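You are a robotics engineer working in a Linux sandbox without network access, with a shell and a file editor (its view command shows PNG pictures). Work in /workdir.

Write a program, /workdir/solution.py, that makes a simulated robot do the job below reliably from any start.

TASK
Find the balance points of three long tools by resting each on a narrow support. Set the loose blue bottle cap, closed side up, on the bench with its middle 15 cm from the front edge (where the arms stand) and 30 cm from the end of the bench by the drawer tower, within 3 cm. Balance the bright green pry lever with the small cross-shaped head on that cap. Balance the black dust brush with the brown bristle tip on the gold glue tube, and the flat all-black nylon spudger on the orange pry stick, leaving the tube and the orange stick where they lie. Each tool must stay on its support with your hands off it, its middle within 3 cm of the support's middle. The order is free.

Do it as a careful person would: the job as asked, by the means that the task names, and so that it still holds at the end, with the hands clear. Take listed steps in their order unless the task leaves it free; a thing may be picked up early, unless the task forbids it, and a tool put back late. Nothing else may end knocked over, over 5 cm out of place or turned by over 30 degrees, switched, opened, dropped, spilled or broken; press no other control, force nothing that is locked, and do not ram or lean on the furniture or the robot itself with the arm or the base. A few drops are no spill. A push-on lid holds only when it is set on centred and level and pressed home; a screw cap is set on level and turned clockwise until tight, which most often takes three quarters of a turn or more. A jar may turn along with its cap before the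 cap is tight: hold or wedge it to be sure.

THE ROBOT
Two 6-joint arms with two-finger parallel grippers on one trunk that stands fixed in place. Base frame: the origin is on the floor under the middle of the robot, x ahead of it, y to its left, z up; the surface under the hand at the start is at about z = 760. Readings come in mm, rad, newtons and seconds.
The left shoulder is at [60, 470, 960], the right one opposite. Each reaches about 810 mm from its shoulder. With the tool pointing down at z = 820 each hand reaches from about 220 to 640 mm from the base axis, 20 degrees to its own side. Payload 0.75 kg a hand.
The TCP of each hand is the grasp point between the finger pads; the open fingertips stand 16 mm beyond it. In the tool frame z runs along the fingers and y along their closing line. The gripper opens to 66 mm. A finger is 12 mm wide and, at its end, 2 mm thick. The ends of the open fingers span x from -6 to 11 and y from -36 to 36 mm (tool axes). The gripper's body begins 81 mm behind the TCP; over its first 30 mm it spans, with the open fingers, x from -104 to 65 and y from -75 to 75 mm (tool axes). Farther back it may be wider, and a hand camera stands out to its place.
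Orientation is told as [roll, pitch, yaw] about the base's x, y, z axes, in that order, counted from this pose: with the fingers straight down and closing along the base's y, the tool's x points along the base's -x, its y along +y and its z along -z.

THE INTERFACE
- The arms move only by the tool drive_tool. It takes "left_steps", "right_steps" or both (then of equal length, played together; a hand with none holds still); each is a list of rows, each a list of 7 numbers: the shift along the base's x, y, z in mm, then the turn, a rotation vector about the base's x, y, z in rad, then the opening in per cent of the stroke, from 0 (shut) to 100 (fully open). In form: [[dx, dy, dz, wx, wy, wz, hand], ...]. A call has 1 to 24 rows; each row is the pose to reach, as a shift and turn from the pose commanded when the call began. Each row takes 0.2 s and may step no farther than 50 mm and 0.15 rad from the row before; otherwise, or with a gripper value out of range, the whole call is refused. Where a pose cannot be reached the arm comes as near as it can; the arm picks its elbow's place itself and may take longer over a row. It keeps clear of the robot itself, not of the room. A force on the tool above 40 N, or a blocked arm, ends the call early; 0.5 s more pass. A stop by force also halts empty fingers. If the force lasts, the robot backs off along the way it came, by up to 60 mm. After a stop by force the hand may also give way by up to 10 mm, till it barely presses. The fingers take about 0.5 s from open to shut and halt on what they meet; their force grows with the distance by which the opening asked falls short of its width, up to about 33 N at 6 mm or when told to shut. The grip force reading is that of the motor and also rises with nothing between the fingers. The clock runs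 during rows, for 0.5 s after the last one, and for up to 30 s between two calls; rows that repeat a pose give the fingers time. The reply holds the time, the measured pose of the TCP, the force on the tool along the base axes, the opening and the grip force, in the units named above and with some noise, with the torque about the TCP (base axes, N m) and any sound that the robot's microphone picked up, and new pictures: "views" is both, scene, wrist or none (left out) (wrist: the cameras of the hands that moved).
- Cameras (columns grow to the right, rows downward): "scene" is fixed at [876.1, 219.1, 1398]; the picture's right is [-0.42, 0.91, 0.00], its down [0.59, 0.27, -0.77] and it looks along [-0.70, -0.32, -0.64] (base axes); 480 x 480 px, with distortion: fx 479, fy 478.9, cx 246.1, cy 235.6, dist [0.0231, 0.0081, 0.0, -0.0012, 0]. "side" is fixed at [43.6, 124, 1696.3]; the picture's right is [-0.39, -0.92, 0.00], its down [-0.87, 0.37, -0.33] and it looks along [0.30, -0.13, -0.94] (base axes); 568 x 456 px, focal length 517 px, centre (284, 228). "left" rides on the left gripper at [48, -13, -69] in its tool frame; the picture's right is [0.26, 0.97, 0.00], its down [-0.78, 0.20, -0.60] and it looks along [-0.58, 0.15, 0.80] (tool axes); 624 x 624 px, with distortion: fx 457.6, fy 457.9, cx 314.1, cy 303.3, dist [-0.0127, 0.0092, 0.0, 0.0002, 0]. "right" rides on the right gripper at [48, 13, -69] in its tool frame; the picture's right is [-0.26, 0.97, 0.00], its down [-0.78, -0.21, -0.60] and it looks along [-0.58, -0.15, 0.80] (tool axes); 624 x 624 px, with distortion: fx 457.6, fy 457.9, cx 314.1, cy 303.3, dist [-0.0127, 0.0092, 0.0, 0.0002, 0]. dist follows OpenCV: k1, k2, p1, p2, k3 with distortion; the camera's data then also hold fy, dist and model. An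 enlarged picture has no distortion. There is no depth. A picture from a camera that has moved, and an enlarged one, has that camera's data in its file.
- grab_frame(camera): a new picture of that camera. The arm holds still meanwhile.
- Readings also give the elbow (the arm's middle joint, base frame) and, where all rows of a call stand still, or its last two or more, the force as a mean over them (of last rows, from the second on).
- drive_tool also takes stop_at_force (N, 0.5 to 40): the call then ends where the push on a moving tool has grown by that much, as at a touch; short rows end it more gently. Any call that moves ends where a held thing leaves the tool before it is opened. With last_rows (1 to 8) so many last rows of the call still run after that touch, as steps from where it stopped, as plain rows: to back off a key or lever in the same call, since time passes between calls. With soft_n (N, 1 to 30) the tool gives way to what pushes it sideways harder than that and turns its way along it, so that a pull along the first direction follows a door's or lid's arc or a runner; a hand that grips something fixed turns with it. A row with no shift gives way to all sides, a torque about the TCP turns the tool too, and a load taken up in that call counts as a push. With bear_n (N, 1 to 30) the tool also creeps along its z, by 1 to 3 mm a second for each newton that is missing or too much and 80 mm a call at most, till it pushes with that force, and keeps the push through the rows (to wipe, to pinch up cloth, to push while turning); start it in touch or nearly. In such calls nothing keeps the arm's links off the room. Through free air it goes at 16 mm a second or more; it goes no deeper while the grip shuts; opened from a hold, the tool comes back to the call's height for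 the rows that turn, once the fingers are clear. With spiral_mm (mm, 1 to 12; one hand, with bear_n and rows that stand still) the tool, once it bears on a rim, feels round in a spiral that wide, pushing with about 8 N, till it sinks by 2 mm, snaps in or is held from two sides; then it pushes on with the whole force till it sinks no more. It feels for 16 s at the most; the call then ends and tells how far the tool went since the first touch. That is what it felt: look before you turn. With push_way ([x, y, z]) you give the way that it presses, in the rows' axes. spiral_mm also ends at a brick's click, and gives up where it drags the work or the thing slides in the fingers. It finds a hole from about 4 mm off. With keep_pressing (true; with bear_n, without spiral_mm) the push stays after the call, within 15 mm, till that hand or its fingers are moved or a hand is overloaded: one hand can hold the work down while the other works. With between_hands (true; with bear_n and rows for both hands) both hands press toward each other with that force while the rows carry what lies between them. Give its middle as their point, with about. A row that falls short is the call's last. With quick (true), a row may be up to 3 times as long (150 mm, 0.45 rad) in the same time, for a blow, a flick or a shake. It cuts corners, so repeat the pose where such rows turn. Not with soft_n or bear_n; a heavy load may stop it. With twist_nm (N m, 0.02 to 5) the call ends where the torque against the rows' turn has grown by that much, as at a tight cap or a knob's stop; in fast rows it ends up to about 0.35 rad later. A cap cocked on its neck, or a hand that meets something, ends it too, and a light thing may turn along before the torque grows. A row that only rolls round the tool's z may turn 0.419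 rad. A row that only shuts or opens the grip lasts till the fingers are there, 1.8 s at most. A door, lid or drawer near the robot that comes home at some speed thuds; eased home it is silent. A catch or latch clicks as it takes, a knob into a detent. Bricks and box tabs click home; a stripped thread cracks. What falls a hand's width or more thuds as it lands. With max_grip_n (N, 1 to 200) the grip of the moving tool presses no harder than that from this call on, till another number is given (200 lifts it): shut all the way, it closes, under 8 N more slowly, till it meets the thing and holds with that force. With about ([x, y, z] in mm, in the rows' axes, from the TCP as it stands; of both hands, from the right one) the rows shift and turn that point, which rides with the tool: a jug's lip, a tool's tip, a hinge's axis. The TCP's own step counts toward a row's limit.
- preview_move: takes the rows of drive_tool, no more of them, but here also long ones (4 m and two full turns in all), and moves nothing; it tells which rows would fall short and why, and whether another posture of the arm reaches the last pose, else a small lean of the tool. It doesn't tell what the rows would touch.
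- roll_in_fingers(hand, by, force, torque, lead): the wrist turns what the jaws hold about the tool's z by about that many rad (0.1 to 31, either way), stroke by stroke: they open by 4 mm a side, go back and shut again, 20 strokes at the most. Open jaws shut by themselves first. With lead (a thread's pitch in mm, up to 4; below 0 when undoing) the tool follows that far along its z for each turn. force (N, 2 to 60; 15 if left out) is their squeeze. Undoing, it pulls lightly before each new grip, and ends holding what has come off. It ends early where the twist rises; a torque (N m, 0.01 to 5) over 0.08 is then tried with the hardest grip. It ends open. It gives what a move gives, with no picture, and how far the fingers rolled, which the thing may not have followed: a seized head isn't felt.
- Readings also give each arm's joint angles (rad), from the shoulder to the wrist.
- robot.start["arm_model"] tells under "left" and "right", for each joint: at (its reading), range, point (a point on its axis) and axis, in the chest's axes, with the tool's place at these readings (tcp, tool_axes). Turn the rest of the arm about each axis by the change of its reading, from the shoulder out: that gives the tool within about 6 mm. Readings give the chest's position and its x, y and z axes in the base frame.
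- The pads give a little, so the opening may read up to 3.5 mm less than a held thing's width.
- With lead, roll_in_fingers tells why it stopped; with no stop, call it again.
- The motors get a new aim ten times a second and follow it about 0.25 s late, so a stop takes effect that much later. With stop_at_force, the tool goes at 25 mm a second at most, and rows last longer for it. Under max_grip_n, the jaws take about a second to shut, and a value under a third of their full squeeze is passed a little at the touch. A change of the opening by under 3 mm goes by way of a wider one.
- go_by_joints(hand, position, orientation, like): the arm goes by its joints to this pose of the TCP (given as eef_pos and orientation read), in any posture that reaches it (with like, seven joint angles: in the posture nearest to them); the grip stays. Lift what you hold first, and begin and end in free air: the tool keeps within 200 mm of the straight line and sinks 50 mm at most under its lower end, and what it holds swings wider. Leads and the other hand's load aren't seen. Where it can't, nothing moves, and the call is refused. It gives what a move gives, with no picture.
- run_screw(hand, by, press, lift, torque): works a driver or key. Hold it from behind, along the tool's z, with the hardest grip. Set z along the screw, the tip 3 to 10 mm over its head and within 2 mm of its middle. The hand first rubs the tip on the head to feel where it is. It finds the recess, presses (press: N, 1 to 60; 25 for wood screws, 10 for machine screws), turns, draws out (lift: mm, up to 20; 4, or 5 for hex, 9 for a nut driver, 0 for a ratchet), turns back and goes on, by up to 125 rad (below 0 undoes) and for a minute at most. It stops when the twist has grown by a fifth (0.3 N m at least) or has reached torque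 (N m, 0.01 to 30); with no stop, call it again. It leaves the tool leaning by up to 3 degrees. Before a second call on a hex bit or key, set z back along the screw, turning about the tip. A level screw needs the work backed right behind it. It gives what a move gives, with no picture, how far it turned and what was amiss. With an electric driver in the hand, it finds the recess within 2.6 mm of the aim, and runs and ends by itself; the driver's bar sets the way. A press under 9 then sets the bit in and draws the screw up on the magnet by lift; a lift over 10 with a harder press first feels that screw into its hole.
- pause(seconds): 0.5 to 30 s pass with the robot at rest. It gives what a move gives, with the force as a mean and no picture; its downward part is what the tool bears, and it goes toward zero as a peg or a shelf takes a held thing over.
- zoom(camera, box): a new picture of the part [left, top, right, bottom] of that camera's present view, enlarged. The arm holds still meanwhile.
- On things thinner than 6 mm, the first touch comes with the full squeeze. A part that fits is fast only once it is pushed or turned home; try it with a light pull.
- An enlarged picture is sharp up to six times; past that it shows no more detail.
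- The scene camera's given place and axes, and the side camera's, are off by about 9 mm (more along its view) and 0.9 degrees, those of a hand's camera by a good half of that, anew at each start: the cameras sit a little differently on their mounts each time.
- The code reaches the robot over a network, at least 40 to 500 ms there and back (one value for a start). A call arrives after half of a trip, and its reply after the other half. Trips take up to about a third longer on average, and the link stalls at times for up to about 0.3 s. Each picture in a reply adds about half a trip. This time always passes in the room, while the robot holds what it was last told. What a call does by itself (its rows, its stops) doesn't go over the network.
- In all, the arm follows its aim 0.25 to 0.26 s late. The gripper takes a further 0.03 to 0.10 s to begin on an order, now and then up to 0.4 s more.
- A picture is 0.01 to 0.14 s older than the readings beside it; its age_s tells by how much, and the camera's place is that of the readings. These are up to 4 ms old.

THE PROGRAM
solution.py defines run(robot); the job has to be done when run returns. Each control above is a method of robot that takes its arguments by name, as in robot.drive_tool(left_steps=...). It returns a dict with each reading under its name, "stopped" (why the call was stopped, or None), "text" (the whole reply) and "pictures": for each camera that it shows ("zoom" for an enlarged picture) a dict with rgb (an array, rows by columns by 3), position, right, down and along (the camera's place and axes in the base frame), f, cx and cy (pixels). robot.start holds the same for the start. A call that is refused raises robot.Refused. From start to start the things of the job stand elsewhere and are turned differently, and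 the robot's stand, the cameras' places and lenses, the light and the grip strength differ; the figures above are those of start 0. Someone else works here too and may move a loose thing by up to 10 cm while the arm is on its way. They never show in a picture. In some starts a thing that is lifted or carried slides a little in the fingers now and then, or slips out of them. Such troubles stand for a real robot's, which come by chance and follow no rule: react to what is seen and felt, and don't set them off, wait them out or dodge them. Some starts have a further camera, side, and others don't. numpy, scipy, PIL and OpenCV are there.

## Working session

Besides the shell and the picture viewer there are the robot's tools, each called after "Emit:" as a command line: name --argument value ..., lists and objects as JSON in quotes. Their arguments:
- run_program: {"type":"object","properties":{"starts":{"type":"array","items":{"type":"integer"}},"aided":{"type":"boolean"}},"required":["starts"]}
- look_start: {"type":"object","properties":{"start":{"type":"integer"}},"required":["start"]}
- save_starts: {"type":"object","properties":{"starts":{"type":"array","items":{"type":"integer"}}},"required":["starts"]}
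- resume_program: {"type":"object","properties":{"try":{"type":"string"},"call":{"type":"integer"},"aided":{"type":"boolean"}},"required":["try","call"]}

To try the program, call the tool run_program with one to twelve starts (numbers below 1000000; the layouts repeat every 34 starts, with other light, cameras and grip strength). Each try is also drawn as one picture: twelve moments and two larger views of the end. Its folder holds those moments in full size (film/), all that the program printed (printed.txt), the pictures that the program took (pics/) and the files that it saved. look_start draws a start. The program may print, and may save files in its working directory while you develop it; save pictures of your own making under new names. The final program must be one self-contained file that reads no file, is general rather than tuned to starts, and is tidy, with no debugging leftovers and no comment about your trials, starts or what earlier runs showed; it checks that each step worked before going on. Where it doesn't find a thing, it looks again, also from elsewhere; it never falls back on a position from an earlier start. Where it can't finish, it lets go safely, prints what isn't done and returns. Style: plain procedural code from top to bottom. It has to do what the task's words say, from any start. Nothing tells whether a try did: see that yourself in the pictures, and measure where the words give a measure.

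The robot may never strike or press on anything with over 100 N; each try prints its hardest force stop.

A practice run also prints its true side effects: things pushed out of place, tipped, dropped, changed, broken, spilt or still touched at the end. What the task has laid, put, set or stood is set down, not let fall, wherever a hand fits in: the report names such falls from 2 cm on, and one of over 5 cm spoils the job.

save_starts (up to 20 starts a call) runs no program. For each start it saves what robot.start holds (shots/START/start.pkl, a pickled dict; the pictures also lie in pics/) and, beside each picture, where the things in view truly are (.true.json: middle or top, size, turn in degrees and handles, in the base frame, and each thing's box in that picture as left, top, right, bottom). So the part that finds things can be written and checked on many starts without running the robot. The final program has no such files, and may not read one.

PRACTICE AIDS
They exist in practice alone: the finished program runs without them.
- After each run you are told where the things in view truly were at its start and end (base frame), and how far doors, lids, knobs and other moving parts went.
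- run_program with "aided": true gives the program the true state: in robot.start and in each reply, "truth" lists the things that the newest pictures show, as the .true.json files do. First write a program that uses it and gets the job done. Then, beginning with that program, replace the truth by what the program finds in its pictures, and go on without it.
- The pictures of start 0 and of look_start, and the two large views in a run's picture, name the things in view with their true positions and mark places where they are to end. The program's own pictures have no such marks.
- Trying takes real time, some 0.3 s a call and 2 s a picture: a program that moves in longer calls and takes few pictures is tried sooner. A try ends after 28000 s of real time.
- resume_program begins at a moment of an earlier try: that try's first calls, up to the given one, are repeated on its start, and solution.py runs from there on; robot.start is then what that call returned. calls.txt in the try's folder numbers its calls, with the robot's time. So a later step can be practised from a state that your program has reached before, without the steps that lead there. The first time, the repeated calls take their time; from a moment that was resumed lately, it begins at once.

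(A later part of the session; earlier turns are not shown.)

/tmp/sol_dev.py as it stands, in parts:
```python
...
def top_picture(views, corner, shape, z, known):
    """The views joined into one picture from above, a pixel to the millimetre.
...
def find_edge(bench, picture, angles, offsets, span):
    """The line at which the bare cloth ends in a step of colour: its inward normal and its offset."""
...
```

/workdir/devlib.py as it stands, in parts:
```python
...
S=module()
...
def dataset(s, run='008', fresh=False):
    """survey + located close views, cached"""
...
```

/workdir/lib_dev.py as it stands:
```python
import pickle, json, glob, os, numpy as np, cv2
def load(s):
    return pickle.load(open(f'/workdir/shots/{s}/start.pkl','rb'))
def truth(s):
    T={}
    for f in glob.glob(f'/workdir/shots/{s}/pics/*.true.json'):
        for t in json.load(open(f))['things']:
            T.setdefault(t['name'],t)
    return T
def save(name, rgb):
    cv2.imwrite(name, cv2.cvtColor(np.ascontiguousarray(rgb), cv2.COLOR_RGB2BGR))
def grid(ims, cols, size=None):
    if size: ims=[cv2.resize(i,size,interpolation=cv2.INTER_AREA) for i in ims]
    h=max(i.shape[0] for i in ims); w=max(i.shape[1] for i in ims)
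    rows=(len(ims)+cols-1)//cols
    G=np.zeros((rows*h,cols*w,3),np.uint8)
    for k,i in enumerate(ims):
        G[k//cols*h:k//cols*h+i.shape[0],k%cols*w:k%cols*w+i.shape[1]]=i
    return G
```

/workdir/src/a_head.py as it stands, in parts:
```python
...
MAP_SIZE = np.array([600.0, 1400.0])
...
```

```bash
cd /workdir && cat > t19.py <<'EOF'
from devlib import *
arms,V,bench,T=dataset(10)
pic=S.top_picture(V[:8],S.MAP_CORNER,S.MAP_SIZE.astype(int),760.,[])
print(S.find_edge(bench,pic,np.radians(np.arange(-10,10.1,.5)),np.arange(140.,380),(-330,300)))
im=np.clip(np.exp(pic[...,:3])-12,0,255).astype(np.uint8)*pic[...,3:].astype(np.uint8)
im2=im.copy(); im2[~bench.bare[::2,::2]]//=4
save('v/a.png',np.vstack([im[:350][::-1,::-1],im2[:350][::-1,::-1]]))
EOF
python t19.py
```

```text
(np.float64(0.0), np.float64(213.0))
```

View /workdir/v/a.png

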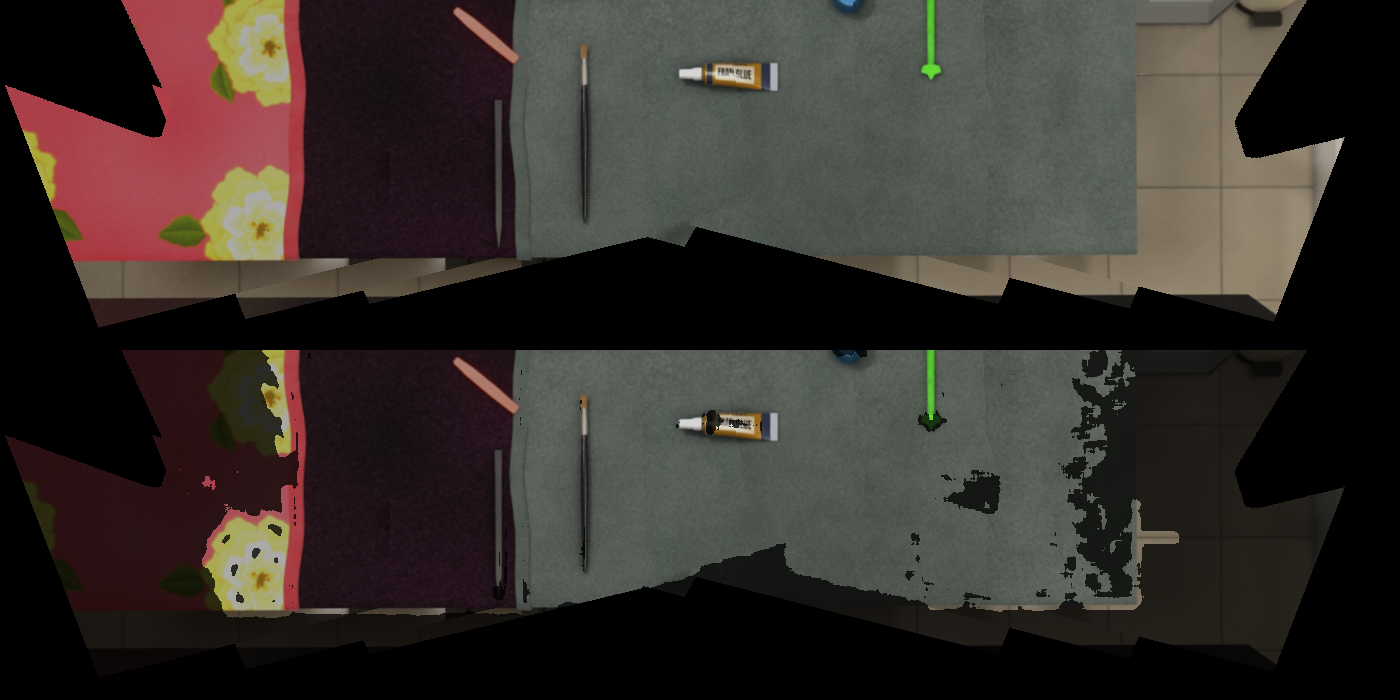

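```bash
cd /workdir && cat mk.sh && wc -l src/*.py && cat src/a_head.py src/b_arm.py
```

```text
#!/bin/bash
cd /workdir; cat src/[a-y]_*.py src/$1 > solution.py; python -c "import ast;ast.parse(open('solution.py').read())"
   65 src/a_head.py
  139 src/b_arm.py
  251 src/c_cam.py
  240 src/d_things.py
  178 src/e_look.py
  171 src/f_handle.py
   20 src/g_main.py
   41 src/y_trace.py
   49 src/z_data.py
   35 src/z_first.py
   22 src/z_id.py
   21 src/z_survey_test.py
 1232 total
"""Balance three long tools on narrow supports, guided by the two hand cameras.

The motor readings are too coarse for this job, so every hand picture is located on the bench by the
grain of the cloth.  All places below are in that bench map (mm, base axes, bench top at BENCH_Z).
"""
from itertools import product
from types import SimpleNamespace

import cv2
import numpy as np
from scipy.optimize import least_squares
from scipy.spatial.transform import Rotation

BENCH_Z = 760.0
SAFE_Z = BENCH_Z + 110.0                        # height of the fingertips for going about empty
STROKE = 66.0                                   # widest opening of the jaws
TIP = np.array([0.0, 0.0, 16.0])                # middle between the fingertips, tool frame
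BODY = np.array([(-104, -25, -81), (-104, 25, -81), (0, -75, -81), (0, 75, -81), (65, -45, -65), (65, 45, -65)]) - TIP
DOWN = np.diag([-1.0, 1.0, -1.0])               # tool axes with the fingers straight down
UP = np.array([0.0, 0.0, 1.0])
JOINTS = [0, 1, 3, 4, 5, 6]                     # the arm model's joints that really move
DEAD_BAND = np.array([3.0, 17.0, 9.0, 3.5, 5.0, 3.5]) / 1000     # first guess of their friction, rad
MAP_CORNER = np.array([120.0, -760.0])
MAP_SIZE = np.array([600.0, 1400.0])
TONES = np.array([[0.5, 0.6, 0.5], [2, -2, 0], [0, -2, 2]], np.float32)    # hue counts more than shade
GRAIN_STEP = 0.5                                # mm a pixel in the map of the cloth's grain
SUPPORTS = {"lever": "cap", "brush": "tube", "spudger": "stick"}
SURVEY = {                                      # fingertips, yaw and pitch for the pictures from high up
    "left": [(300, 400, 975, 0, 0.45), (300, 290, 975, 0, 0.45), (300, 180, 975, 0, 0.45), (295, 80, 965, 0, 0.4),
             (320, 50, 955, -0.5, 0.3)],
    "right": [(300, -480, 975, 0, 0.45), (300, -370, 975, 0, 0.45), (300, -260, 975, 0, 0.45),
              (300, -150, 975, 0, 0.45), (320, -60, 955, 0.5, 0.3)]}


# ---------------------------------------------------------------- small geometry

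def turn(vector):
    return cv2.Rodrigues(np.asarray(vector, float))[0]


def turn_vector(matrix):
    return Rotation.from_matrix(matrix).as_rotvec()


def unit(vector):
    return np.asarray(vector, float) / np.linalg.norm(vector)


def softened(misses):
    """Residuals whose squares grow only slowly beyond one, so that stray points count for little."""
    return np.sign(misses) * np.sqrt(np.log1p(misses ** 2))


def heading(angle):
    return np.array([np.cos(angle), np.sin(angle), 0.0])


def hand_axes(yaw, pitch=0.0, roll=0.0):
    """Tool axes for a hand that faces yaw; a negative pitch points the fingers ahead."""
    return turn([0, 0, yaw]) @ turn([roll, 0, 0]) @ turn([0, pitch, 0]) @ DOWN


def hand_angles(rot):
    """The yaw, pitch and roll that hand_axes turns into these tool axes."""
    return Rotation.from_matrix(rot @ DOWN).as_euler("ZXY")[[0, 2, 1]]

# ---------------------------------------------------------------- arms

def make_arm(robot, side):
    start = robot.start
    model = start["arm_model"][side]
    chest, origin = np.array(start["chest axes"]).T, np.array(start["chest position"])
    axes = np.array(model["axis"])[JOINTS] @ chest.T
    arm = SimpleNamespace(
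        robot=robot, side=side, sign=1 if side == "left" else -1,
        zero=np.array(model["at"])[JOINTS], limits=np.array(model["range"])[JOINTS],
        points=np.array(model["point"])[JOINTS] @ chest.T + origin,
        axes=axes / np.linalg.norm(axes, axis=1)[:, None],
        tcp=chest @ model["tcp"] + origin,
        tool=turn(turn_vector(chest @ np.array(model["tool_axes"]).T)),
        friction=np.array([[0.0, band] for band in DEAD_BAND]),
        doubt=np.array([np.diag([band, band / 6]) ** 2 for band in DEAD_BAND]),
        shift=np.zeros(3), twist=np.eye(3), grip=100.0, mount=None, held=None)
    arm.q = arm.located_at = arm.zero
    read_arm(arm, start)
    arm.command = (arm.pos, arm.rot)
    return arm


def forward(arm, q):
    """TCP, tool axes and Jacobian at the joint angles q."""
    rot, pos, axes, points = np.eye(3), np.zeros(3), [], []
    for axis, point, angle in zip(arm.axes, arm.points, q - arm.zero):
        axes.append(rot @ axis)
        points.append(rot @ point + pos)
        step = turn(axis * angle)
        pos, rot = pos + rot @ (point - step @ point), rot @ step
    pos = pos + rot @ arm.tcp
    return pos, rot @ arm.tool, np.vstack([np.cross(axes, pos - points).T, np.transpose(axes)])


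def inverse(arm, pos, rot, q):
    """Joint angles near q for that pose of the TCP, or None where there are none."""
    for _ in range(40):
        at, axes, jacobian = forward(arm, q)
        step = np.linalg.lstsq(jacobian, np.r_[pos - at, turn_vector(rot @ axes.T)], rcond=None)[0]
        size = np.abs(step).max()
        q = q + step * min(1.0, 0.4 / max(size, 1e-9))
        if size < 1e-6:
            return q
    return None


def read_arm(arm, reply):
    arm.pos = np.array(reply[arm.side + "_eef_pos"], float)
    arm.rot = Rotation.from_euler("xyz", reply[arm.side + "_orientation"]).as_matrix() @ DOWN
    arm.width = reply[arm.side + "_grip_width"]
    arm.force = np.array(reply[arm.side + "_wrist_force"], float)
    read = np.array(reply[arm.side + "_joint angles"], float)[JOINTS]
    exact = inverse(arm, arm.pos, arm.rot, read)
    arm.q = read if exact is None else exact


def fingertips(arm):
    """Where the fingertips are in the bench map, and the tool's axes there."""
    return arm.pos + arm.rot @ TIP + arm.shift, arm.twist @ arm.rot


def joints_for(arm, tip, rot, q):
    rot = arm.twist.T @ rot
    return inverse(arm, tip - arm.shift - rot @ TIP, rot, q)


def strain(arm, tip, rot):
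    """How awkward that pose is for the arm: zero at ease, infinite beyond its reach."""
    shoulder, elbow, wrist = arm.points[[1, 2, 4]]
    to_wrist = tip - arm.shift + arm.twist.T @ rot @ (arm.tool.T @ (wrist - arm.tcp) - TIP)
    spare = np.linalg.norm(elbow - shoulder) + np.linalg.norm(wrist - elbow) - np.linalg.norm(to_wrist - shoulder)
    if spare < 12 or to_wrist[0] < 150 or abs(hand_angles(rot)[0]) > 1.8:
        return np.inf
    return (max(0.0, 45 - spare) / 60) ** 2 + (max(0.0, 230 - to_wrist[0]) / 150) ** 2


def play(arm, aims, **options):
    """Send joint aims as rows of drive_tool; returns the last reply."""
    poses = [forward(arm, q)[:2] for q in aims]
    for first in range(0, len(poses), 24):
        pos, rot = arm.command
        rows = [[*map(float, p - pos), *map(float, turn_vector(r @ rot.T)), float(arm.grip)]
                for p, r in poses[first:first + 24]]
        reply = arm.robot.drive_tool(**{arm.side + "_steps": rows}, **options)
        read_arm(arm, reply)
        arm.command = poses[first:first + 24][-1]
        if reply["stopped"]:
            arm.command = (arm.pos, arm.rot)
            break
    return reply


def learn_friction(arm, before, aim, travel):
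    """Each joint comes to rest a sag plus or minus a dead band off its aim; track both."""
    for joint, (moved, lag) in enumerate(zip(arm.q - before, aim - arm.q)):
        doubt = arm.doubt[joint]
        doubt[0, 0] += (0.03 * travel) ** 2 + 0.001 ** 2
        if abs(moved) > 0.003:
            way = np.array([1.0, np.sign(moved)])
            gain = doubt @ way / (way @ doubt @ way + 0.002 ** 2)
            arm.friction[joint] += gain * (lag - way @ arm.friction[joint])
            doubt -= np.outer(gain, way @ doubt)


def move(arm, tip, rot, pace=30.0, learn=True, **options):
    """Take the fingertips in a straight line to a pose of the bench map, by pace mm a row.

    The aims lead each joint by its friction, and end inside the dead band so that the arm
    doesn't creep on.
    """
    tip0, rot0 = fingertips(arm)
    angles = hand_angles(rot0)
    swing = hand_angles(rot) - angles
    count = int(max(1, np.ceil(np.linalg.norm(tip - tip0) / pace), np.ceil(np.linalg.norm(swing) / 0.09)))
    path = [arm.q]
    for part in np.arange(1, count + 1) / count:
        q = joints_for(arm, tip0 + part * (tip - tip0), hand_axes(*(angles + part * swing)), path[-1])
        if q is None:
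            raise RuntimeError("the %s arm can't reach %s" % (arm.side, np.round(tip)))
        path.append(q)
    sag, band = arm.friction.T
    leads = [sag + band * np.clip(step * count / 0.0015, -1, 1) for step in np.diff(path, axis=0)]
    aims = [path[0] + leads[0]] + [q + lead for q, lead in zip(path[1:], leads)]
    reply = play(arm, aims + [aims[-1]] * 2 + [path[-1] + (sag + leads[-1]) / 2], **options)
    if reply["stopped"]:
        raise RuntimeError("the %s arm was stopped: %s" % (arm.side, reply["stopped"]))
    if learn:
        learn_friction(arm, path[-2] if count > 3 else path[0], aims[-1], np.abs(path[-1] - path[0]).max())
    return reply



def set_grip(arm, opening):
    """Open the jaws to so many mm, or shut them with 0."""
    arm.grip = 100.0 * opening / STROKE
    reply = arm.robot.drive_tool(**{arm.side + "_steps": [[0.0] * 6 + [arm.grip]] * 2})
    read_arm(arm, reply)
```

```bash
cd /workdir && cat src/c_cam.py src/d_things.py
```

```text
# ---------------------------------------------------------------- hand cameras

def make_view(arm, reply):
    """An undistorted hand picture with the tool pose that was read beside it."""
    picture = reply["pictures"][arm.side]
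    lens = np.array([[picture["f"], 0, picture["cx"]], [0, picture.get("fy", picture["f"]), picture["cy"]],
                     [0, 0, 1.0]])
    rgb = cv2.undistort(np.asarray(picture["rgb"], np.uint8), lens, np.array(picture.get("dist", [0.0] * 5), float))
    axes = turn(turn_vector(np.array([picture["right"], picture["down"], picture["along"]]).T))
    if arm.mount is None:
        arm.mount = (arm.rot.T @ (picture["position"] - arm.pos), arm.rot.T @ axes)
    return SimpleNamespace(arm=arm, lens=lens, rgb=rgb, log=np.log(rgb.astype(np.float32) + 12), width=arm.width,
                           read_tip=arm.pos + arm.rot @ TIP, read_rot=arm.rot, free=None)


def set_pose(view, shift, twist):
    """Place the camera, given how far the fingertips truly are from their reading."""
    offset, axes = view.arm.mount
    view.shift, view.twist = shift, twist
    tool = twist @ view.read_rot
    view.pos, view.rot = view.read_tip + shift + tool @ (offset - TIP), tool @ axes


def pixels(lens, pos, rot, points):
    rays = (points - pos) @ rot @ lens.T
    return rays[..., :2] / np.maximum(rays[..., 2:], 1.0)


def project(view, points):
    return pixels(view.lens, view.pos, view.rot, np.asarray(points, float))


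def on_bench(view, image_points, z=BENCH_Z):
    rays = np.c_[image_points, np.ones(len(image_points))] @ np.linalg.inv(view.lens).T @ view.rot.T
    return view.pos + rays * (z - view.pos[2]) / np.minimum(rays[:, 2:], -0.05)


def sample(image, image_points):
    points = np.asarray(image_points, np.float32)
    flat = points.reshape(-1, points.shape[-2], 2)
    values = cv2.remap(image, flat, None, cv2.INTER_LINEAR)
    return values.reshape(points.shape[:-1] + image.shape[2:])


def from_above(view, image, corner, step, shape, z=BENCH_Z):
    """The image as seen from straight above: rows run along x, columns along y."""
    plane = np.array([[0, step, corner[0]], [step, 0, corner[1]], [0, 0, z]]) - np.outer(view.pos, [0, 0, 1])
    return cv2.warpPerspective(image, view.lens @ view.rot.T @ plane, (int(shape[1]), int(shape[0])),
                               flags=cv2.INTER_LINEAR | cv2.WARP_INVERSE_MAP)


def finger_edges(width, side, length):
    """The edges of one finger in the tool frame: tip, outer near, inner far, inner near, outer far."""
    near, far = np.array([4.95, side * width / 2, 16.0]), np.array([-4.95, side * width / 2, 16.0])
    outer = np.array([0.0, side * 1.93, 0.0])
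    return np.array([(near, far)] + [(start, start + length * np.array([dx, side * dy, -1.0])) for start, dx, dy in (
        (near + outer, 0.198, 0.448), (far, -0.359, 0.101), (near, 0.198, 0.101), (far + outer, -0.359, 0.448))])


def mask_fingers(view):
    """Mark the pixels that aren't hidden by the fingers."""
    free = np.ones(view.rgb.shape[:2], np.uint8)
    for side in (-1, 1):
        corners = pixels(view.lens, *view.arm.mount, finger_edges(view.width, side, 60.0).reshape(-1, 3))
        cv2.fillConvexPoly(free, cv2.convexHull(np.clip(corners, -5000, 5000).astype(np.int32)), 0)
    if view.width < 30:
        free[int(corners[0, 1]) + 70:] = 0
    view.free = cv2.erode(free, np.ones((9, 9), np.uint8), borderType=cv2.BORDER_CONSTANT, borderValue=0)


def find_mount(arm, views):
    """Find where the camera sits on the hand from the outline of the open fingers."""
    lens, (offset, axes) = views[0].lens, arm.mount
    bright = np.max([cv2.GaussianBlur(view.log.max(axis=2), (0, 0), 0.8) for view in views], axis=0)
    parts = np.linspace(0.1, 0.9, 14)[:, None]
    edges = [(edge, side) for side in (-1, 1) for edge in finger_edges(views[0].width, side, 17.0)[:3]]
    points = np.concatenate([a + parts * (b - a) for (a, b), _ in edges])
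    normals = []
    for (a, b), side in edges:
        ends = pixels(lens, offset, axes, np.array([a, b, finger_edges(views[0].width, side, 17.0).mean((0, 1))]))
        normal = unit((ends[1] - ends[0])[::-1] * [1, -1])
        normals += [normal * np.sign(normal @ (ends[0] - ends[2]))] * len(parts)
    normals = np.array(normals)

    grid = np.mgrid[-17:17:1.2, -17:17:1.2, -32:32:2.0].reshape(3, -1).T @ axes.T
    places = pixels(lens, offset + grid[:, None], axes, points)
    soft = cv2.GaussianBlur(bright, (0, 0), 2.5)
    rise = np.clip(sample(soft, places + 4 * normals) - sample(soft, places - 4 * normals), -0.6, 0.6)
    fit = np.r_[offset + grid[rise.mean(axis=1).argmax()], 0.0, 0.0, 0.0]

    for reach in (8.0, 3.0):
        steps = np.arange(-reach, reach + 0.1, 0.25)
        lines = pixels(lens, fit[:3], turn(fit[3:]) @ axes, points)[:, None] + steps[:, None] * normals[:, None]
        rise = sample(bright, lines + normals[:, None]) - sample(bright, lines - normals[:, None])
        seen = lines[np.arange(len(lines)), rise.argmax(axis=1)]

        def misses(x):
            off = ((pixels(lens, x[:3], turn(x[3:]) @ axes, points) - seen) * normals).sum(axis=1)
            return np.r_[off, x[3:] / 0.01]

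        fit = least_squares(misses, fit, loss="cauchy").x
    arm.mount = (fit[:3], turn(fit[3:]) @ axes)
    return np.mean(np.abs(misses(fit)[:-3]) < 1.5) > 0.7


# ---------------------------------------------------------------- the bench map

def footprint(view, step):
    """First pixel and shape of the part of the map that the view shows from not too flat an angle."""
    rows, columns = view.rgb.shape[:2]
    rim = on_bench(view, np.array([(u, v) for u in (0, columns) for v in (0, rows / 2, rows)], float))[:, :2]
    reach = 1.2 * (view.pos[2] - BENCH_Z)
    low = np.maximum(np.maximum(rim.min(axis=0), view.pos[:2] - reach), MAP_CORNER)
    high = np.minimum(np.minimum(rim.max(axis=0), view.pos[:2] + reach), MAP_CORNER + MAP_SIZE)
    first = np.ceil((low - MAP_CORNER) / step).astype(int)
    return first, np.maximum(((high - MAP_CORNER) / step).astype(int) - first, 1)


def steepness(view, corner, step, shape, z=BENCH_Z):
    """Cosine of the angle at which the view meets the bench; zero where it doesn't see it."""
    height = view.pos[2] - z
    x, y = (np.arange(n, dtype=np.float32) * step + corner[i] - view.pos[i] for i, n in enumerate(shape))
    ahead = x[:, None] * view.rot[0, 2] + y * view.rot[1, 2] > height * view.rot[2, 2]
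    free = from_above(view, view.free * 255, corner, step, shape, z) > 250
    return (height / np.sqrt(x[:, None] ** 2 + y ** 2 + height ** 2) * (free & ahead)).astype(np.float32)


def grain(view):
    """The fine pattern of the cloth in this view, from above, with its weight and place in the map."""
    first, shape = footprint(view, GRAIN_STEP)
    corner = MAP_CORNER + first * GRAIN_STEP
    blur = max(0.3, 0.45 * GRAIN_STEP * view.lens[0, 0] / (view.pos[2] - BENCH_Z))
    flat = from_above(view, cv2.GaussianBlur(view.log.mean(axis=2), (0, 0), blur), corner, GRAIN_STEP, shape)
    cosine = steepness(view, corner, GRAIN_STEP, shape)
    seen = (cosine > 0.62).astype(np.float32)

    def smooth(image, sigma):
        return cv2.GaussianBlur(image * seen, (0, 0), sigma) / (cv2.GaussianBlur(seen, (0, 0), sigma) + 1e-6)

    pattern = smooth(flat, 1.2) - smooth(flat, 3.6)
    pattern *= seen / (np.sqrt(smooth(pattern ** 2, 4.0)) + 1e-3)
    return SimpleNamespace(pattern=pattern, weight=seen * cosine ** 4, first=first)


def match_grain(one, other, search, half):
    """Pairs of map places at which patches of one show up in other, search mm off at most."""
    reach = int(search / GRAIN_STEP)
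    stride = int(max(half * 0.7, np.sqrt((one.weight > 0).sum() / 350)))
    whole = cv2.erode((one.weight > 0).astype(np.uint8), np.ones((2 * half - 5,) * 2, np.uint8))
    wide = half + reach
    pairs = []
    for row in range(half, one.pattern.shape[0] - half, stride):
        for column in range(half, one.pattern.shape[1] - half, stride):
            i, j = one.first - other.first + (row, column)
            inside = wide <= i < other.pattern.shape[0] - wide and wide <= j < other.pattern.shape[1] - wide
            if not (inside and whole[row, column] and other.weight[i, j] > 0):
                continue
            score = cv2.matchTemplate(other.pattern[i - wide:i + wide + 1, j - wide:j + wide + 1],
                                      one.pattern[row - half:row + half + 1, column - half:column + half + 1],
                                      cv2.TM_CCORR_NORMED)
            _, best, _, (v, u) = cv2.minMaxLoc(score)
            if best > 0.35 and 0 < u < 2 * reach and 0 < v < 2 * reach:
                below, above = score[[u - 1, u], [v, v - 1]], score[[u + 1, u], [v, v + 1]]
                peak = (u, v) + 0.5 * (above - below) / (2 * best - above - below + 1e-6) - reach
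                pairs.append([one.first + (row, column), one.first + (row, column) + peak])
    pairs = MAP_CORNER + GRAIN_STEP * np.reshape(pairs, (-1, 2, 2))
    if len(pairs) < 8:
        return np.zeros((0, 2, 3))
    if len(pairs) < 60:
        _, agree = cv2.estimateAffine2D(pairs[:, 0].copy(), pairs[:, 1].copy(), ransacReprojThreshold=0.6)
    else:
        _, agree = cv2.findHomography(pairs[:, 0], pairs[:, 1], cv2.RANSAC, 0.6)
    pairs = pairs[agree.ravel() > 0] if agree is not None else pairs[:0]
    return np.concatenate([pairs, np.full((len(pairs), 2, 1), BENCH_Z)], axis=2)


def add_grain(bench, piece):
    part = tuple(slice(first, first + size) for first, size in zip(piece.first, piece.pattern.shape))
    old = np.minimum(bench.weight[part], 2.0)
    bench.bare[part] |= cv2.blur(piece.pattern * bench.pattern[part], (25, 25)) > 0.3
    bench.weight[part] = old + piece.weight
    bench.pattern[part] = (bench.pattern[part] * old + piece.pattern * piece.weight) / (bench.weight[part] + 1e-6)


def map_bench(views):
    """Adjust the survey's camera poses to each other and join their grain into one map."""
    def place(x):
        for view, error in zip(views, x[:-1].reshape(-1, 6)):
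            set_pose(view, error[:3] + x[-1] * UP, turn(error[3:] / 100))

    def misses(x):
        place(x)
        gaps = np.concatenate([(project(b, on_bench(a, in_a)) - in_b).ravel() for a, b, in_a, in_b in links])
        return np.r_[softened(gaps / 0.5), x / 6.0]

    fit = np.zeros(6 * len(views) + 1)
    for search in (40.0, 8.0, 3.0):
        place(fit)
        pieces, links = [grain(view) for view in views], []
        for i, j in zip(*np.triu_indices(len(views), 1)):
            pairs = match_grain(pieces[i], pieces[j], search, 18)
            if len(pairs) >= 12:
                links.append((views[i], views[j], project(views[i], pairs[:, 0]), project(views[j], pairs[:, 1])))
        fit = least_squares(misses, fit, max_nfev=25).x
    place(fit)
    shape = (MAP_SIZE / GRAIN_STEP).astype(int)
    bench = SimpleNamespace(pattern=np.zeros(shape, np.float32), weight=np.zeros(shape, np.float32),
                            bare=np.zeros(shape, bool), first=np.zeros(2, int))
    for view in views:
        if any(view is link[0] or view is link[1] for link in links):
            add_grain(bench, grain(view))
            view.arm.shift, view.arm.twist = view.shift, view.twist
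    return bench


def locate(bench, view):
    """Find the view's true pose on the map and correct its arm's readings by it."""
    arm = view.arm
    set_pose(view, arm.shift, arm.twist)
    height = view.pos[2] - BENCH_Z
    drift = np.array([2, 2, 1.5, 0.5, 0.5, 0.7]) * (1 + 8 * min(np.abs(arm.q - arm.located_at).max(), 0.6))
    fit, rounds = np.zeros(6), 0

    def misses(x):
        set_pose(view, arm.shift + x[:3], turn(x[3:] / 100) @ arm.twist)
        return np.r_[softened((on_bench(view, seen) - pairs[:, 1])[:, :2].ravel() / 0.3), x / drift]

    for search in (4.0 + height / 18, 25.0, 2.5):
        if search == 25.0 and rounds:
            continue
        pairs = match_grain(grain(view), bench, search, 16 if height > 170 else 12)
        if len(pairs) >= 12:
            seen = project(view, pairs[:, 0])
            fit = least_squares(misses, fit).x
            misses(fit)
            rounds += 1
    if rounds < 2:
        set_pose(view, arm.shift, arm.twist)
        return False
    arm.shift, arm.twist, arm.located_at = view.shift, view.twist, arm.q
    if height > 160 and arm.held is None:
        add_grain(bench, grain(view))
    return True


def map_values(image, points):
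    """What an image of the whole map holds at these places."""
    step = MAP_SIZE[0] / image.shape[0]
    index = np.clip((points[..., :2] - MAP_CORNER) / step, 0, np.array(image.shape[:2]) - 1).round().astype(int)
    return image[index[..., 0], index[..., 1]]


# ---------------------------------------------------------------- the things

def make_thing(name, shape, parts, section="box", bands=(), balance=0.0, seat=0.0, skews=(0.0,), tolerance=(3, 3, 3)):
    """A thing's model along its own axis.

    shape: (place, half width, bottom, top) from end to end, as it lies.  parts: (from, to, half width,
    colour, weight), the stripes to know it by.  section: "box", "round", or "top" where only the top face
    shows clearly.  bands: places where its colour changes.  balance: first guess of its balance point.
    """
    shape = np.array(shape, float)
    rest = shape[:, 3].max() / 2
    rim = np.r_[shape, shape[::-1] * [1, -1, 1, 1], shape[:1]]
    edges = [(a, b, section == "top") for a, b in zip(rim, rim[1:])]
    for place in bands:
        cut = np.array([np.interp(place, shape[:, 0], column) for column in shape.T])
        edges.append((cut * [1, 0.5, 1, 1], cut * [1, -0.5, 1, 1], True))
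    outline = []
    for a, b, on_top in edges:
        count = int(np.ceil(np.linalg.norm((b - a)[:2]) / (1.0 if a[0] == b[0] else 3.0) - 1e-6))
        for part in (np.arange(count) + 0.5) / max(count, 1):
            s, t, bottom, top = a + part * (b - a)
            radius = min((top - bottom) / 2, abs(t)) if section == "round" and a[0] != b[0] else 0.0
            outline.append([s, t, *unit([a[1] - b[1], b[0] - a[0]]), (top if on_top else bottom) - rest, top - rest,
                            radius])
    return SimpleNamespace(name=name, shape=shape, parts=parts, section=section, outline=np.array(outline),
                           balance=balance, seat=seat, skews=skews, tolerance=tolerance, half=shape[-1, 0], wide=shape[:, 1].max(), rest=rest, middle=None, axis=None)


def make_things():
    circle = np.linspace(np.pi, 0, 17)
    things = [
        make_thing("lever",
                   [(-49, 0.3, 1, 4), (-44, 3.5, 1, 4), (-41, 9.5, 1, 4), (-35.5, 8, 1, 4), (-34, 3.3, 1, 4),
                    (-33, 3.3, 0, 5), (49, 3.4, 0, 5)],
                   [(-32, 48, 3.4, "green", 0.7), (-42, -34, 8.5, "green", 0.3), (52, 64, 3.4, "green", -0.3)],
                   balance=-4.0),
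        make_thing("cap", [(16 * np.cos(angle), 16 * np.sin(angle), 0, 16) for angle in circle],
                   [(-10, 10, 15, "blue", 1.0), (-34, -22, 15, "blue", -0.5), (22, 34, 15, "blue", -0.5)]),
        make_thing("stick",
                   [(-40, 3.5, 0, 3), (-38, 4.2, 0, 3), (-20, 5.4, 0, 3), (20, 5.4, 0, 3), (38, 4.2, 0, 3),
                    (40, 3.5, 0, 3)],
                   [(-38, 38, 5, "orange", 1.0), (-54, -42, 5, "orange", -0.3), (42, 54, 5, "orange", -0.3)],
                   skews=(0, -0.2, 0.2, -0.4, 0.4)),
        make_thing("tube",
                   [(-46.5, 13.5, 0.5, 2), (-39, 13.4, 0, 2.7), (-32, 13, 0, 6.3), (-18, 12, 0, 11.5), (-2, 10.6, 0, 15.5),
                    (20, 9.2, 0, 18), (25, 6, 3, 15.5), (33, 5.8, 3, 15), (35, 4.8, 4, 14), (46.5, 4.4, 4.5, 13)],
                   [(-38, -33, 13, "navy", 0.25), (-30, 14, 11.5, "brown", 0.4), (27, 45, 5, "white", 0.35),
                    (52, 64, 5, "white", -0.2)],
                   section="round", bands=(-39, -32, 14.5, 19.5, 25), seat=0.0),
        make_thing("brush",
                   [(-87.5, 1.2, 2.4, 4.8), (-75, 2.3, 1.3, 5.9), (-40, 3.1, 0.5, 6.7), (5, 3.6, 0, 7.2),
                    (48.5, 2.9, 0.7, 6.5), (74.5, 2.1, 1.5, 5.7), (87.5, 2.7, 0.9, 6.3)],
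                   [(-72, 46, 3.2, "black", 0.4), (51, 73, 2.4, "white", 0.35), (77, 86, 2.4, "brown", 0.25)],
                   section="round", bands=(48.5, 74.5), balance=3.0, tolerance=(1.0, 2, 2)),
        make_thing("spudger", [(-73, 0.4, 0, 4), (-53, 3.1, 0, 4), (20, 3.2, 0, 4), (73, 3.7, 0, 4)],
                   [(-56, 72, 3.4, "grey", 0.9), (-68, -56, 2.0, "grey", 0.1), (-88, -76, 3.4, "grey", -0.2),
                    (76, 88, 3.4, "grey", -0.2)],
                   section="top", balance=5.0, tolerance=(1.2, 4, 2))]
    return {thing.name: thing for thing in things}


def frame_of(axis):
    """A thing's axes as columns: along it, to its left and up.  Takes one axis or many."""
    left = np.cross(UP, axis)
    left /= np.linalg.norm(left, axis=-1, keepdims=True)
    return np.stack([axis, left, np.cross(axis, left)], axis=-1)


def spine(thing, middle, axis, count=2):
    return middle + np.outer(np.linspace(-thing.half, thing.half, count), axis)


def gaps(points, thing):
    """Roughly how far the points are from the thing."""
    along, across, up = ((points - thing.middle) @ frame_of(thing.axis)).T
    width, top = (np.interp(along, thing.shape[:, 0], thing.shape[:, i]) for i in (1, 3))
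    return np.max([np.abs(along) - thing.half, np.abs(across) - width, up + thing.rest - top], axis=0)


# ---------------------------------------------------------------- finding things by their stripes

def ramp(value, zero, one):
    return np.clip((value - zero) / (one - zero), 0, 1)


def likeness(colour, inside, beside, contrast):
    """How well a stripe shows that colour and stands out from what lies on both sides of it."""
    red, light, blue = inside[..., 0] - inside[..., 1], inside[..., 1], inside[..., 2] - inside[..., 1]
    above = [light - side[..., 1] for side in beside]
    neutral = ramp(np.abs(red - blue), 0.35, 0.18) * ramp(np.abs(red + blue), 0.35, 0.2)
    if colour == "green":
        shows = ramp(-np.maximum(red, blue), 0.25, 0.5)
    elif colour == "blue":
        shows = ramp(blue - red, 0.25, 0.5) * ramp(light, 4.2, 4.7)
    elif colour == "navy":
        shows = ramp(blue - red, 0.0, 0.25) * ramp(light, 5.1, 4.8)
    elif colour == "orange":
        shows = ramp(red, 0.12, 0.25) * ramp(red, 1.0, 0.8) * ramp(red + blue, -0.1, 0.05) * ramp(light, 4.2, 4.6)
    elif colour == "brown":
        shows = ramp(red - blue, 0.15, 0.45) * ramp(red, 0.0, 0.1)
    elif colour == "white":
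        shows = neutral * ramp(np.minimum(*above), 0.05, 0.3)
    elif colour == "black":
        shows = neutral * ramp(np.maximum(*above), 0.9, 0.4) * ramp(light, 4.9, 4.5)
    else:
        shows = neutral * ramp(light, 5.45, 5.25)
    return shows * np.tanh(contrast / (0.25 if colour in ("grey", "black") else 0.6))


def top_picture(views, corner, shape, z, known):
    """The views joined into one picture from above, a pixel to the millimetre.

    A fourth channel tells where it has data; the known things are left out of that.
    """
    picture, best = np.zeros((*shape, 3), np.float32), np.zeros(shape, np.float32)
    for view in sorted(views, key=lambda view: view.pos[1]):
        flat = from_above(view, cv2.GaussianBlur(view.log, (0, 0), 0.6), corner, 1.0, shape, z)
        cosine = steepness(view, corner, 1.0, shape, z)
        shared = (cosine > 0.7) & (best > 0.7)
        if shared.any():
            flat += np.median((picture - flat)[shared].mean(axis=1))
        better = cosine > np.maximum(best, 0.45)
        picture[better], best[better] = flat[better], cosine[better]
    for thing in known:
        ends = on_bench(views[0], project(views[0], spine(thing, thing.middle, thing.axis)), z)
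        cv2.line(best, *(tuple(int(round(v)) for v in (end[:2] - corner)[::-1]) for end in ends), 0, 3)
    return np.dstack([picture, (best > 0).astype(np.float32)])


def search(thing, picture, corner, z):
    """The best matches of the thing's stripes in a picture from above, as (score, middle, axis)."""
    def difference(one, other):
        return np.sqrt(cv2.transform(cv2.transform(one - other, TONES) ** 2, np.ones((1, 3))))

    size = np.array(picture.shape[:2])
    found = []
    count = int(np.clip(thing.half * 0.9, 12, 80))
    for angle in np.arange(count) * np.pi / count:
        along, across = heading(angle)[:2], heading(angle + np.pi / 2)[:2]
        rows, columns = int(np.abs(along) @ size / 4) + 1, int(np.abs(across) @ size)
        first = corner + (size - 1) / 2 - (4 * rows - 1) / 2 * along - (columns - 1) / 2 * across
        turned = cv2.warpAffine(picture, np.c_[across, along, first - corner][::-1].copy(), (columns, 4 * rows),
                                flags=cv2.INTER_LINEAR | cv2.WARP_INVERSE_MAP)
        turned = cv2.resize(turned, (columns, rows), interpolation=cv2.INTER_AREA)
        colours, known = turned[..., :3].copy(), turned[..., 3] > 0.99
        scores, stripes = np.zeros((2, rows, columns), np.float32), {}
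        for start, end, width, colour, weight in thing.parts:
            if (width, colour) not in stripes:
                core, gap = int(0.65 * width), int(round(1.15 * width + 1.2))
                beside = [np.roll(colours, side * gap, axis=1) for side in (-1, 1)]
                contrast = np.minimum(difference(beside[0], np.roll(colours, -core, axis=1)),
                                      difference(beside[1], np.roll(colours, core, axis=1)))
                stripe = likeness(colour, cv2.blur(colours, (2 * core + 1, 1)), beside, contrast)
                stripe *= known & np.roll(known, gap, axis=1) & np.roll(known, -gap, axis=1)
                stripes[width, colour] = cv2.blur(cv2.dilate(stripe, np.ones((1, 3))), (3, 1))
            mean = cv2.blur(stripes[width, colour], (1, 2 * int((end - start) / 8) + 1), borderType=cv2.BORDER_CONSTANT)
            shift = int(round((start + end) / 8))
            scores += weight * np.array([np.roll(mean, -shift, axis=0), np.roll(mean, shift, axis=0)])
        for _ in range(6):
            back, row, column = np.unravel_index(scores.argmax(), scores.shape)
            found.append((scores[back, row, column], np.r_[first + (4 * row + 1.5) * along + column * across, z],
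                          heading(angle + back * np.pi)))
            scores[:, max(row - 8, 0):row + 9, max(column - 12, 0):column + 13] = -1
    matches = []
    for match in sorted(found, key=lambda match: -match[0]):
        apart = [np.abs((match[1] - middle) @ frame_of(axis))[:2] > (thing.half + 10, thing.wide + 9)
                 for _, middle, axis in matches]
        if match[0] > 0.25 and all(offsets.any() for offsets in apart):
            matches.append(match)
    return matches[:12]


# ---------------------------------------------------------------- measuring things by their outline

def silhouette(thing, middle, axis, view):
    """The points that make the thing's outline in this view, and their outward normals, in its own axes."""
    s, t, normal_s, normal_t, bottom, top, radius = thing.outline.T
    normals = np.c_[normal_s, normal_t, 0 * s]
    rays = np.c_[s, t, (bottom + top) / 2] - (view.pos - middle) @ frame_of(axis)
    outward = np.cross(rays, np.cross(UP, normals))
    outward *= (np.sign((outward * normals).sum(axis=1)) / np.linalg.norm(outward, axis=1))[:, None]
    heights = np.where(outward[:, 2] > 0, top - radius, bottom + radius)
    return np.c_[s, t, heights] + radius[:, None] * (outward - normals), outward


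def outline_marks(thing, middles, axes, views, blur):
    """For many like poses at once, how clearly each point of the outline lies on an edge (nan if hidden)."""
    frames, central, marks = frame_of(axes), len(axes) // 2, []
    for view in views:
        points, outward = silhouette(thing, middles[central], axes[central], view)
        places = project(view, middles[:, None] + points @ frames.transpose(0, 2, 1))
        steps = project(view, middles[central] + (points + blur * outward) @ frames[central].T) - places[central]
        image = cv2.GaussianBlur(view.log, (0, 0), max(0.6, 0.5 * np.median(np.linalg.norm(steps, axis=1))))
        change = (sample(image, places + steps) - sample(image, places - steps)) @ TONES.T
        if thing.section == "top":
            change[..., 0] = np.where(outward[:, 2] < -0.1, np.minimum(change[..., 0], 0), change[..., 0])
        rise = np.linalg.norm(change, axis=2)
        hidden = sample(view.free, places) == 0
        marks.append(np.where(hidden.mean(axis=0) > 0.5, np.nan, ~hidden * rise / (rise + 0.3)))
    return np.concatenate(marks, axis=1)


def clearness(thing, middle, axis, views):
    """How much better the outline lies on edges than it would a little to either side."""
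    sideways = np.outer([-2.5, 0, 2.5], frame_of(axis)[:, 1])
    marks = outline_marks(thing, middle + sideways, np.array([axis] * 3), views, 0.5)
    if np.isfinite(marks[1]).sum() < 8:
        return 0.0
    return np.nanmean(marks[1] - np.minimum(marks[0], marks[2]))


def fit_outline(thing, middle, axis, views, across, along):
    """Shift the model's ends sideways, and all of it lengthwise, by so many mm at most onto the edges."""
    def best_of(middles, axes, blur):
        axes = axes / np.linalg.norm(axes, axis=1)[:, None]
        best = np.nansum(outline_marks(thing, middles, axes, views, blur), axis=1).argmax()
        return middles[best], axes[best]

    for step, blur in ((0.6, 0.7), (0.4, 0.5), (0.12, 0.45)):
        left = frame_of(axis)[:, 1]
        shifts = step * np.arange(-int(across / step), int(across / step) + 1)
        back, front = (grid.reshape(-1, 1) for grid in np.meshgrid(shifts, shifts))
        middle, axis = best_of(middle + (back + front) / 2 * left, axis + (front - back) / (2 * thing.half) * left, blur)
        shifts = step * np.arange(-int(along / step), int(along / step) + 1)[:, None]
        middle, axis = best_of(middle + shifts * axis, axis + 0 * shifts, blur)
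        across, along = min(across, 3 * step), min(along, 5 * step)
    return middle, axis


def fit_in_space(thing, middle, axis, views):
    """A long thing's place, height and slope from two views on either side of it."""
    middle, axis = fit_outline(thing, middle, axis, views[:1], 4, 8)
    ends = spine(thing, middle, axis)
    other = spine(thing, *fit_outline(thing, middle, axis, views[1:], 12, 6))
    normal = np.cross(other[0] - views[1].pos, other[1] - views[1].pos)
    rays = ends - views[0].pos
    ends = views[0].pos + rays * ((views[1].pos - views[0].pos) @ normal / (rays @ normal))[:, None]
    return fit_outline(thing, ends.mean(axis=0), unit(ends[1] - ends[0]), views, 0.5, 6)
```

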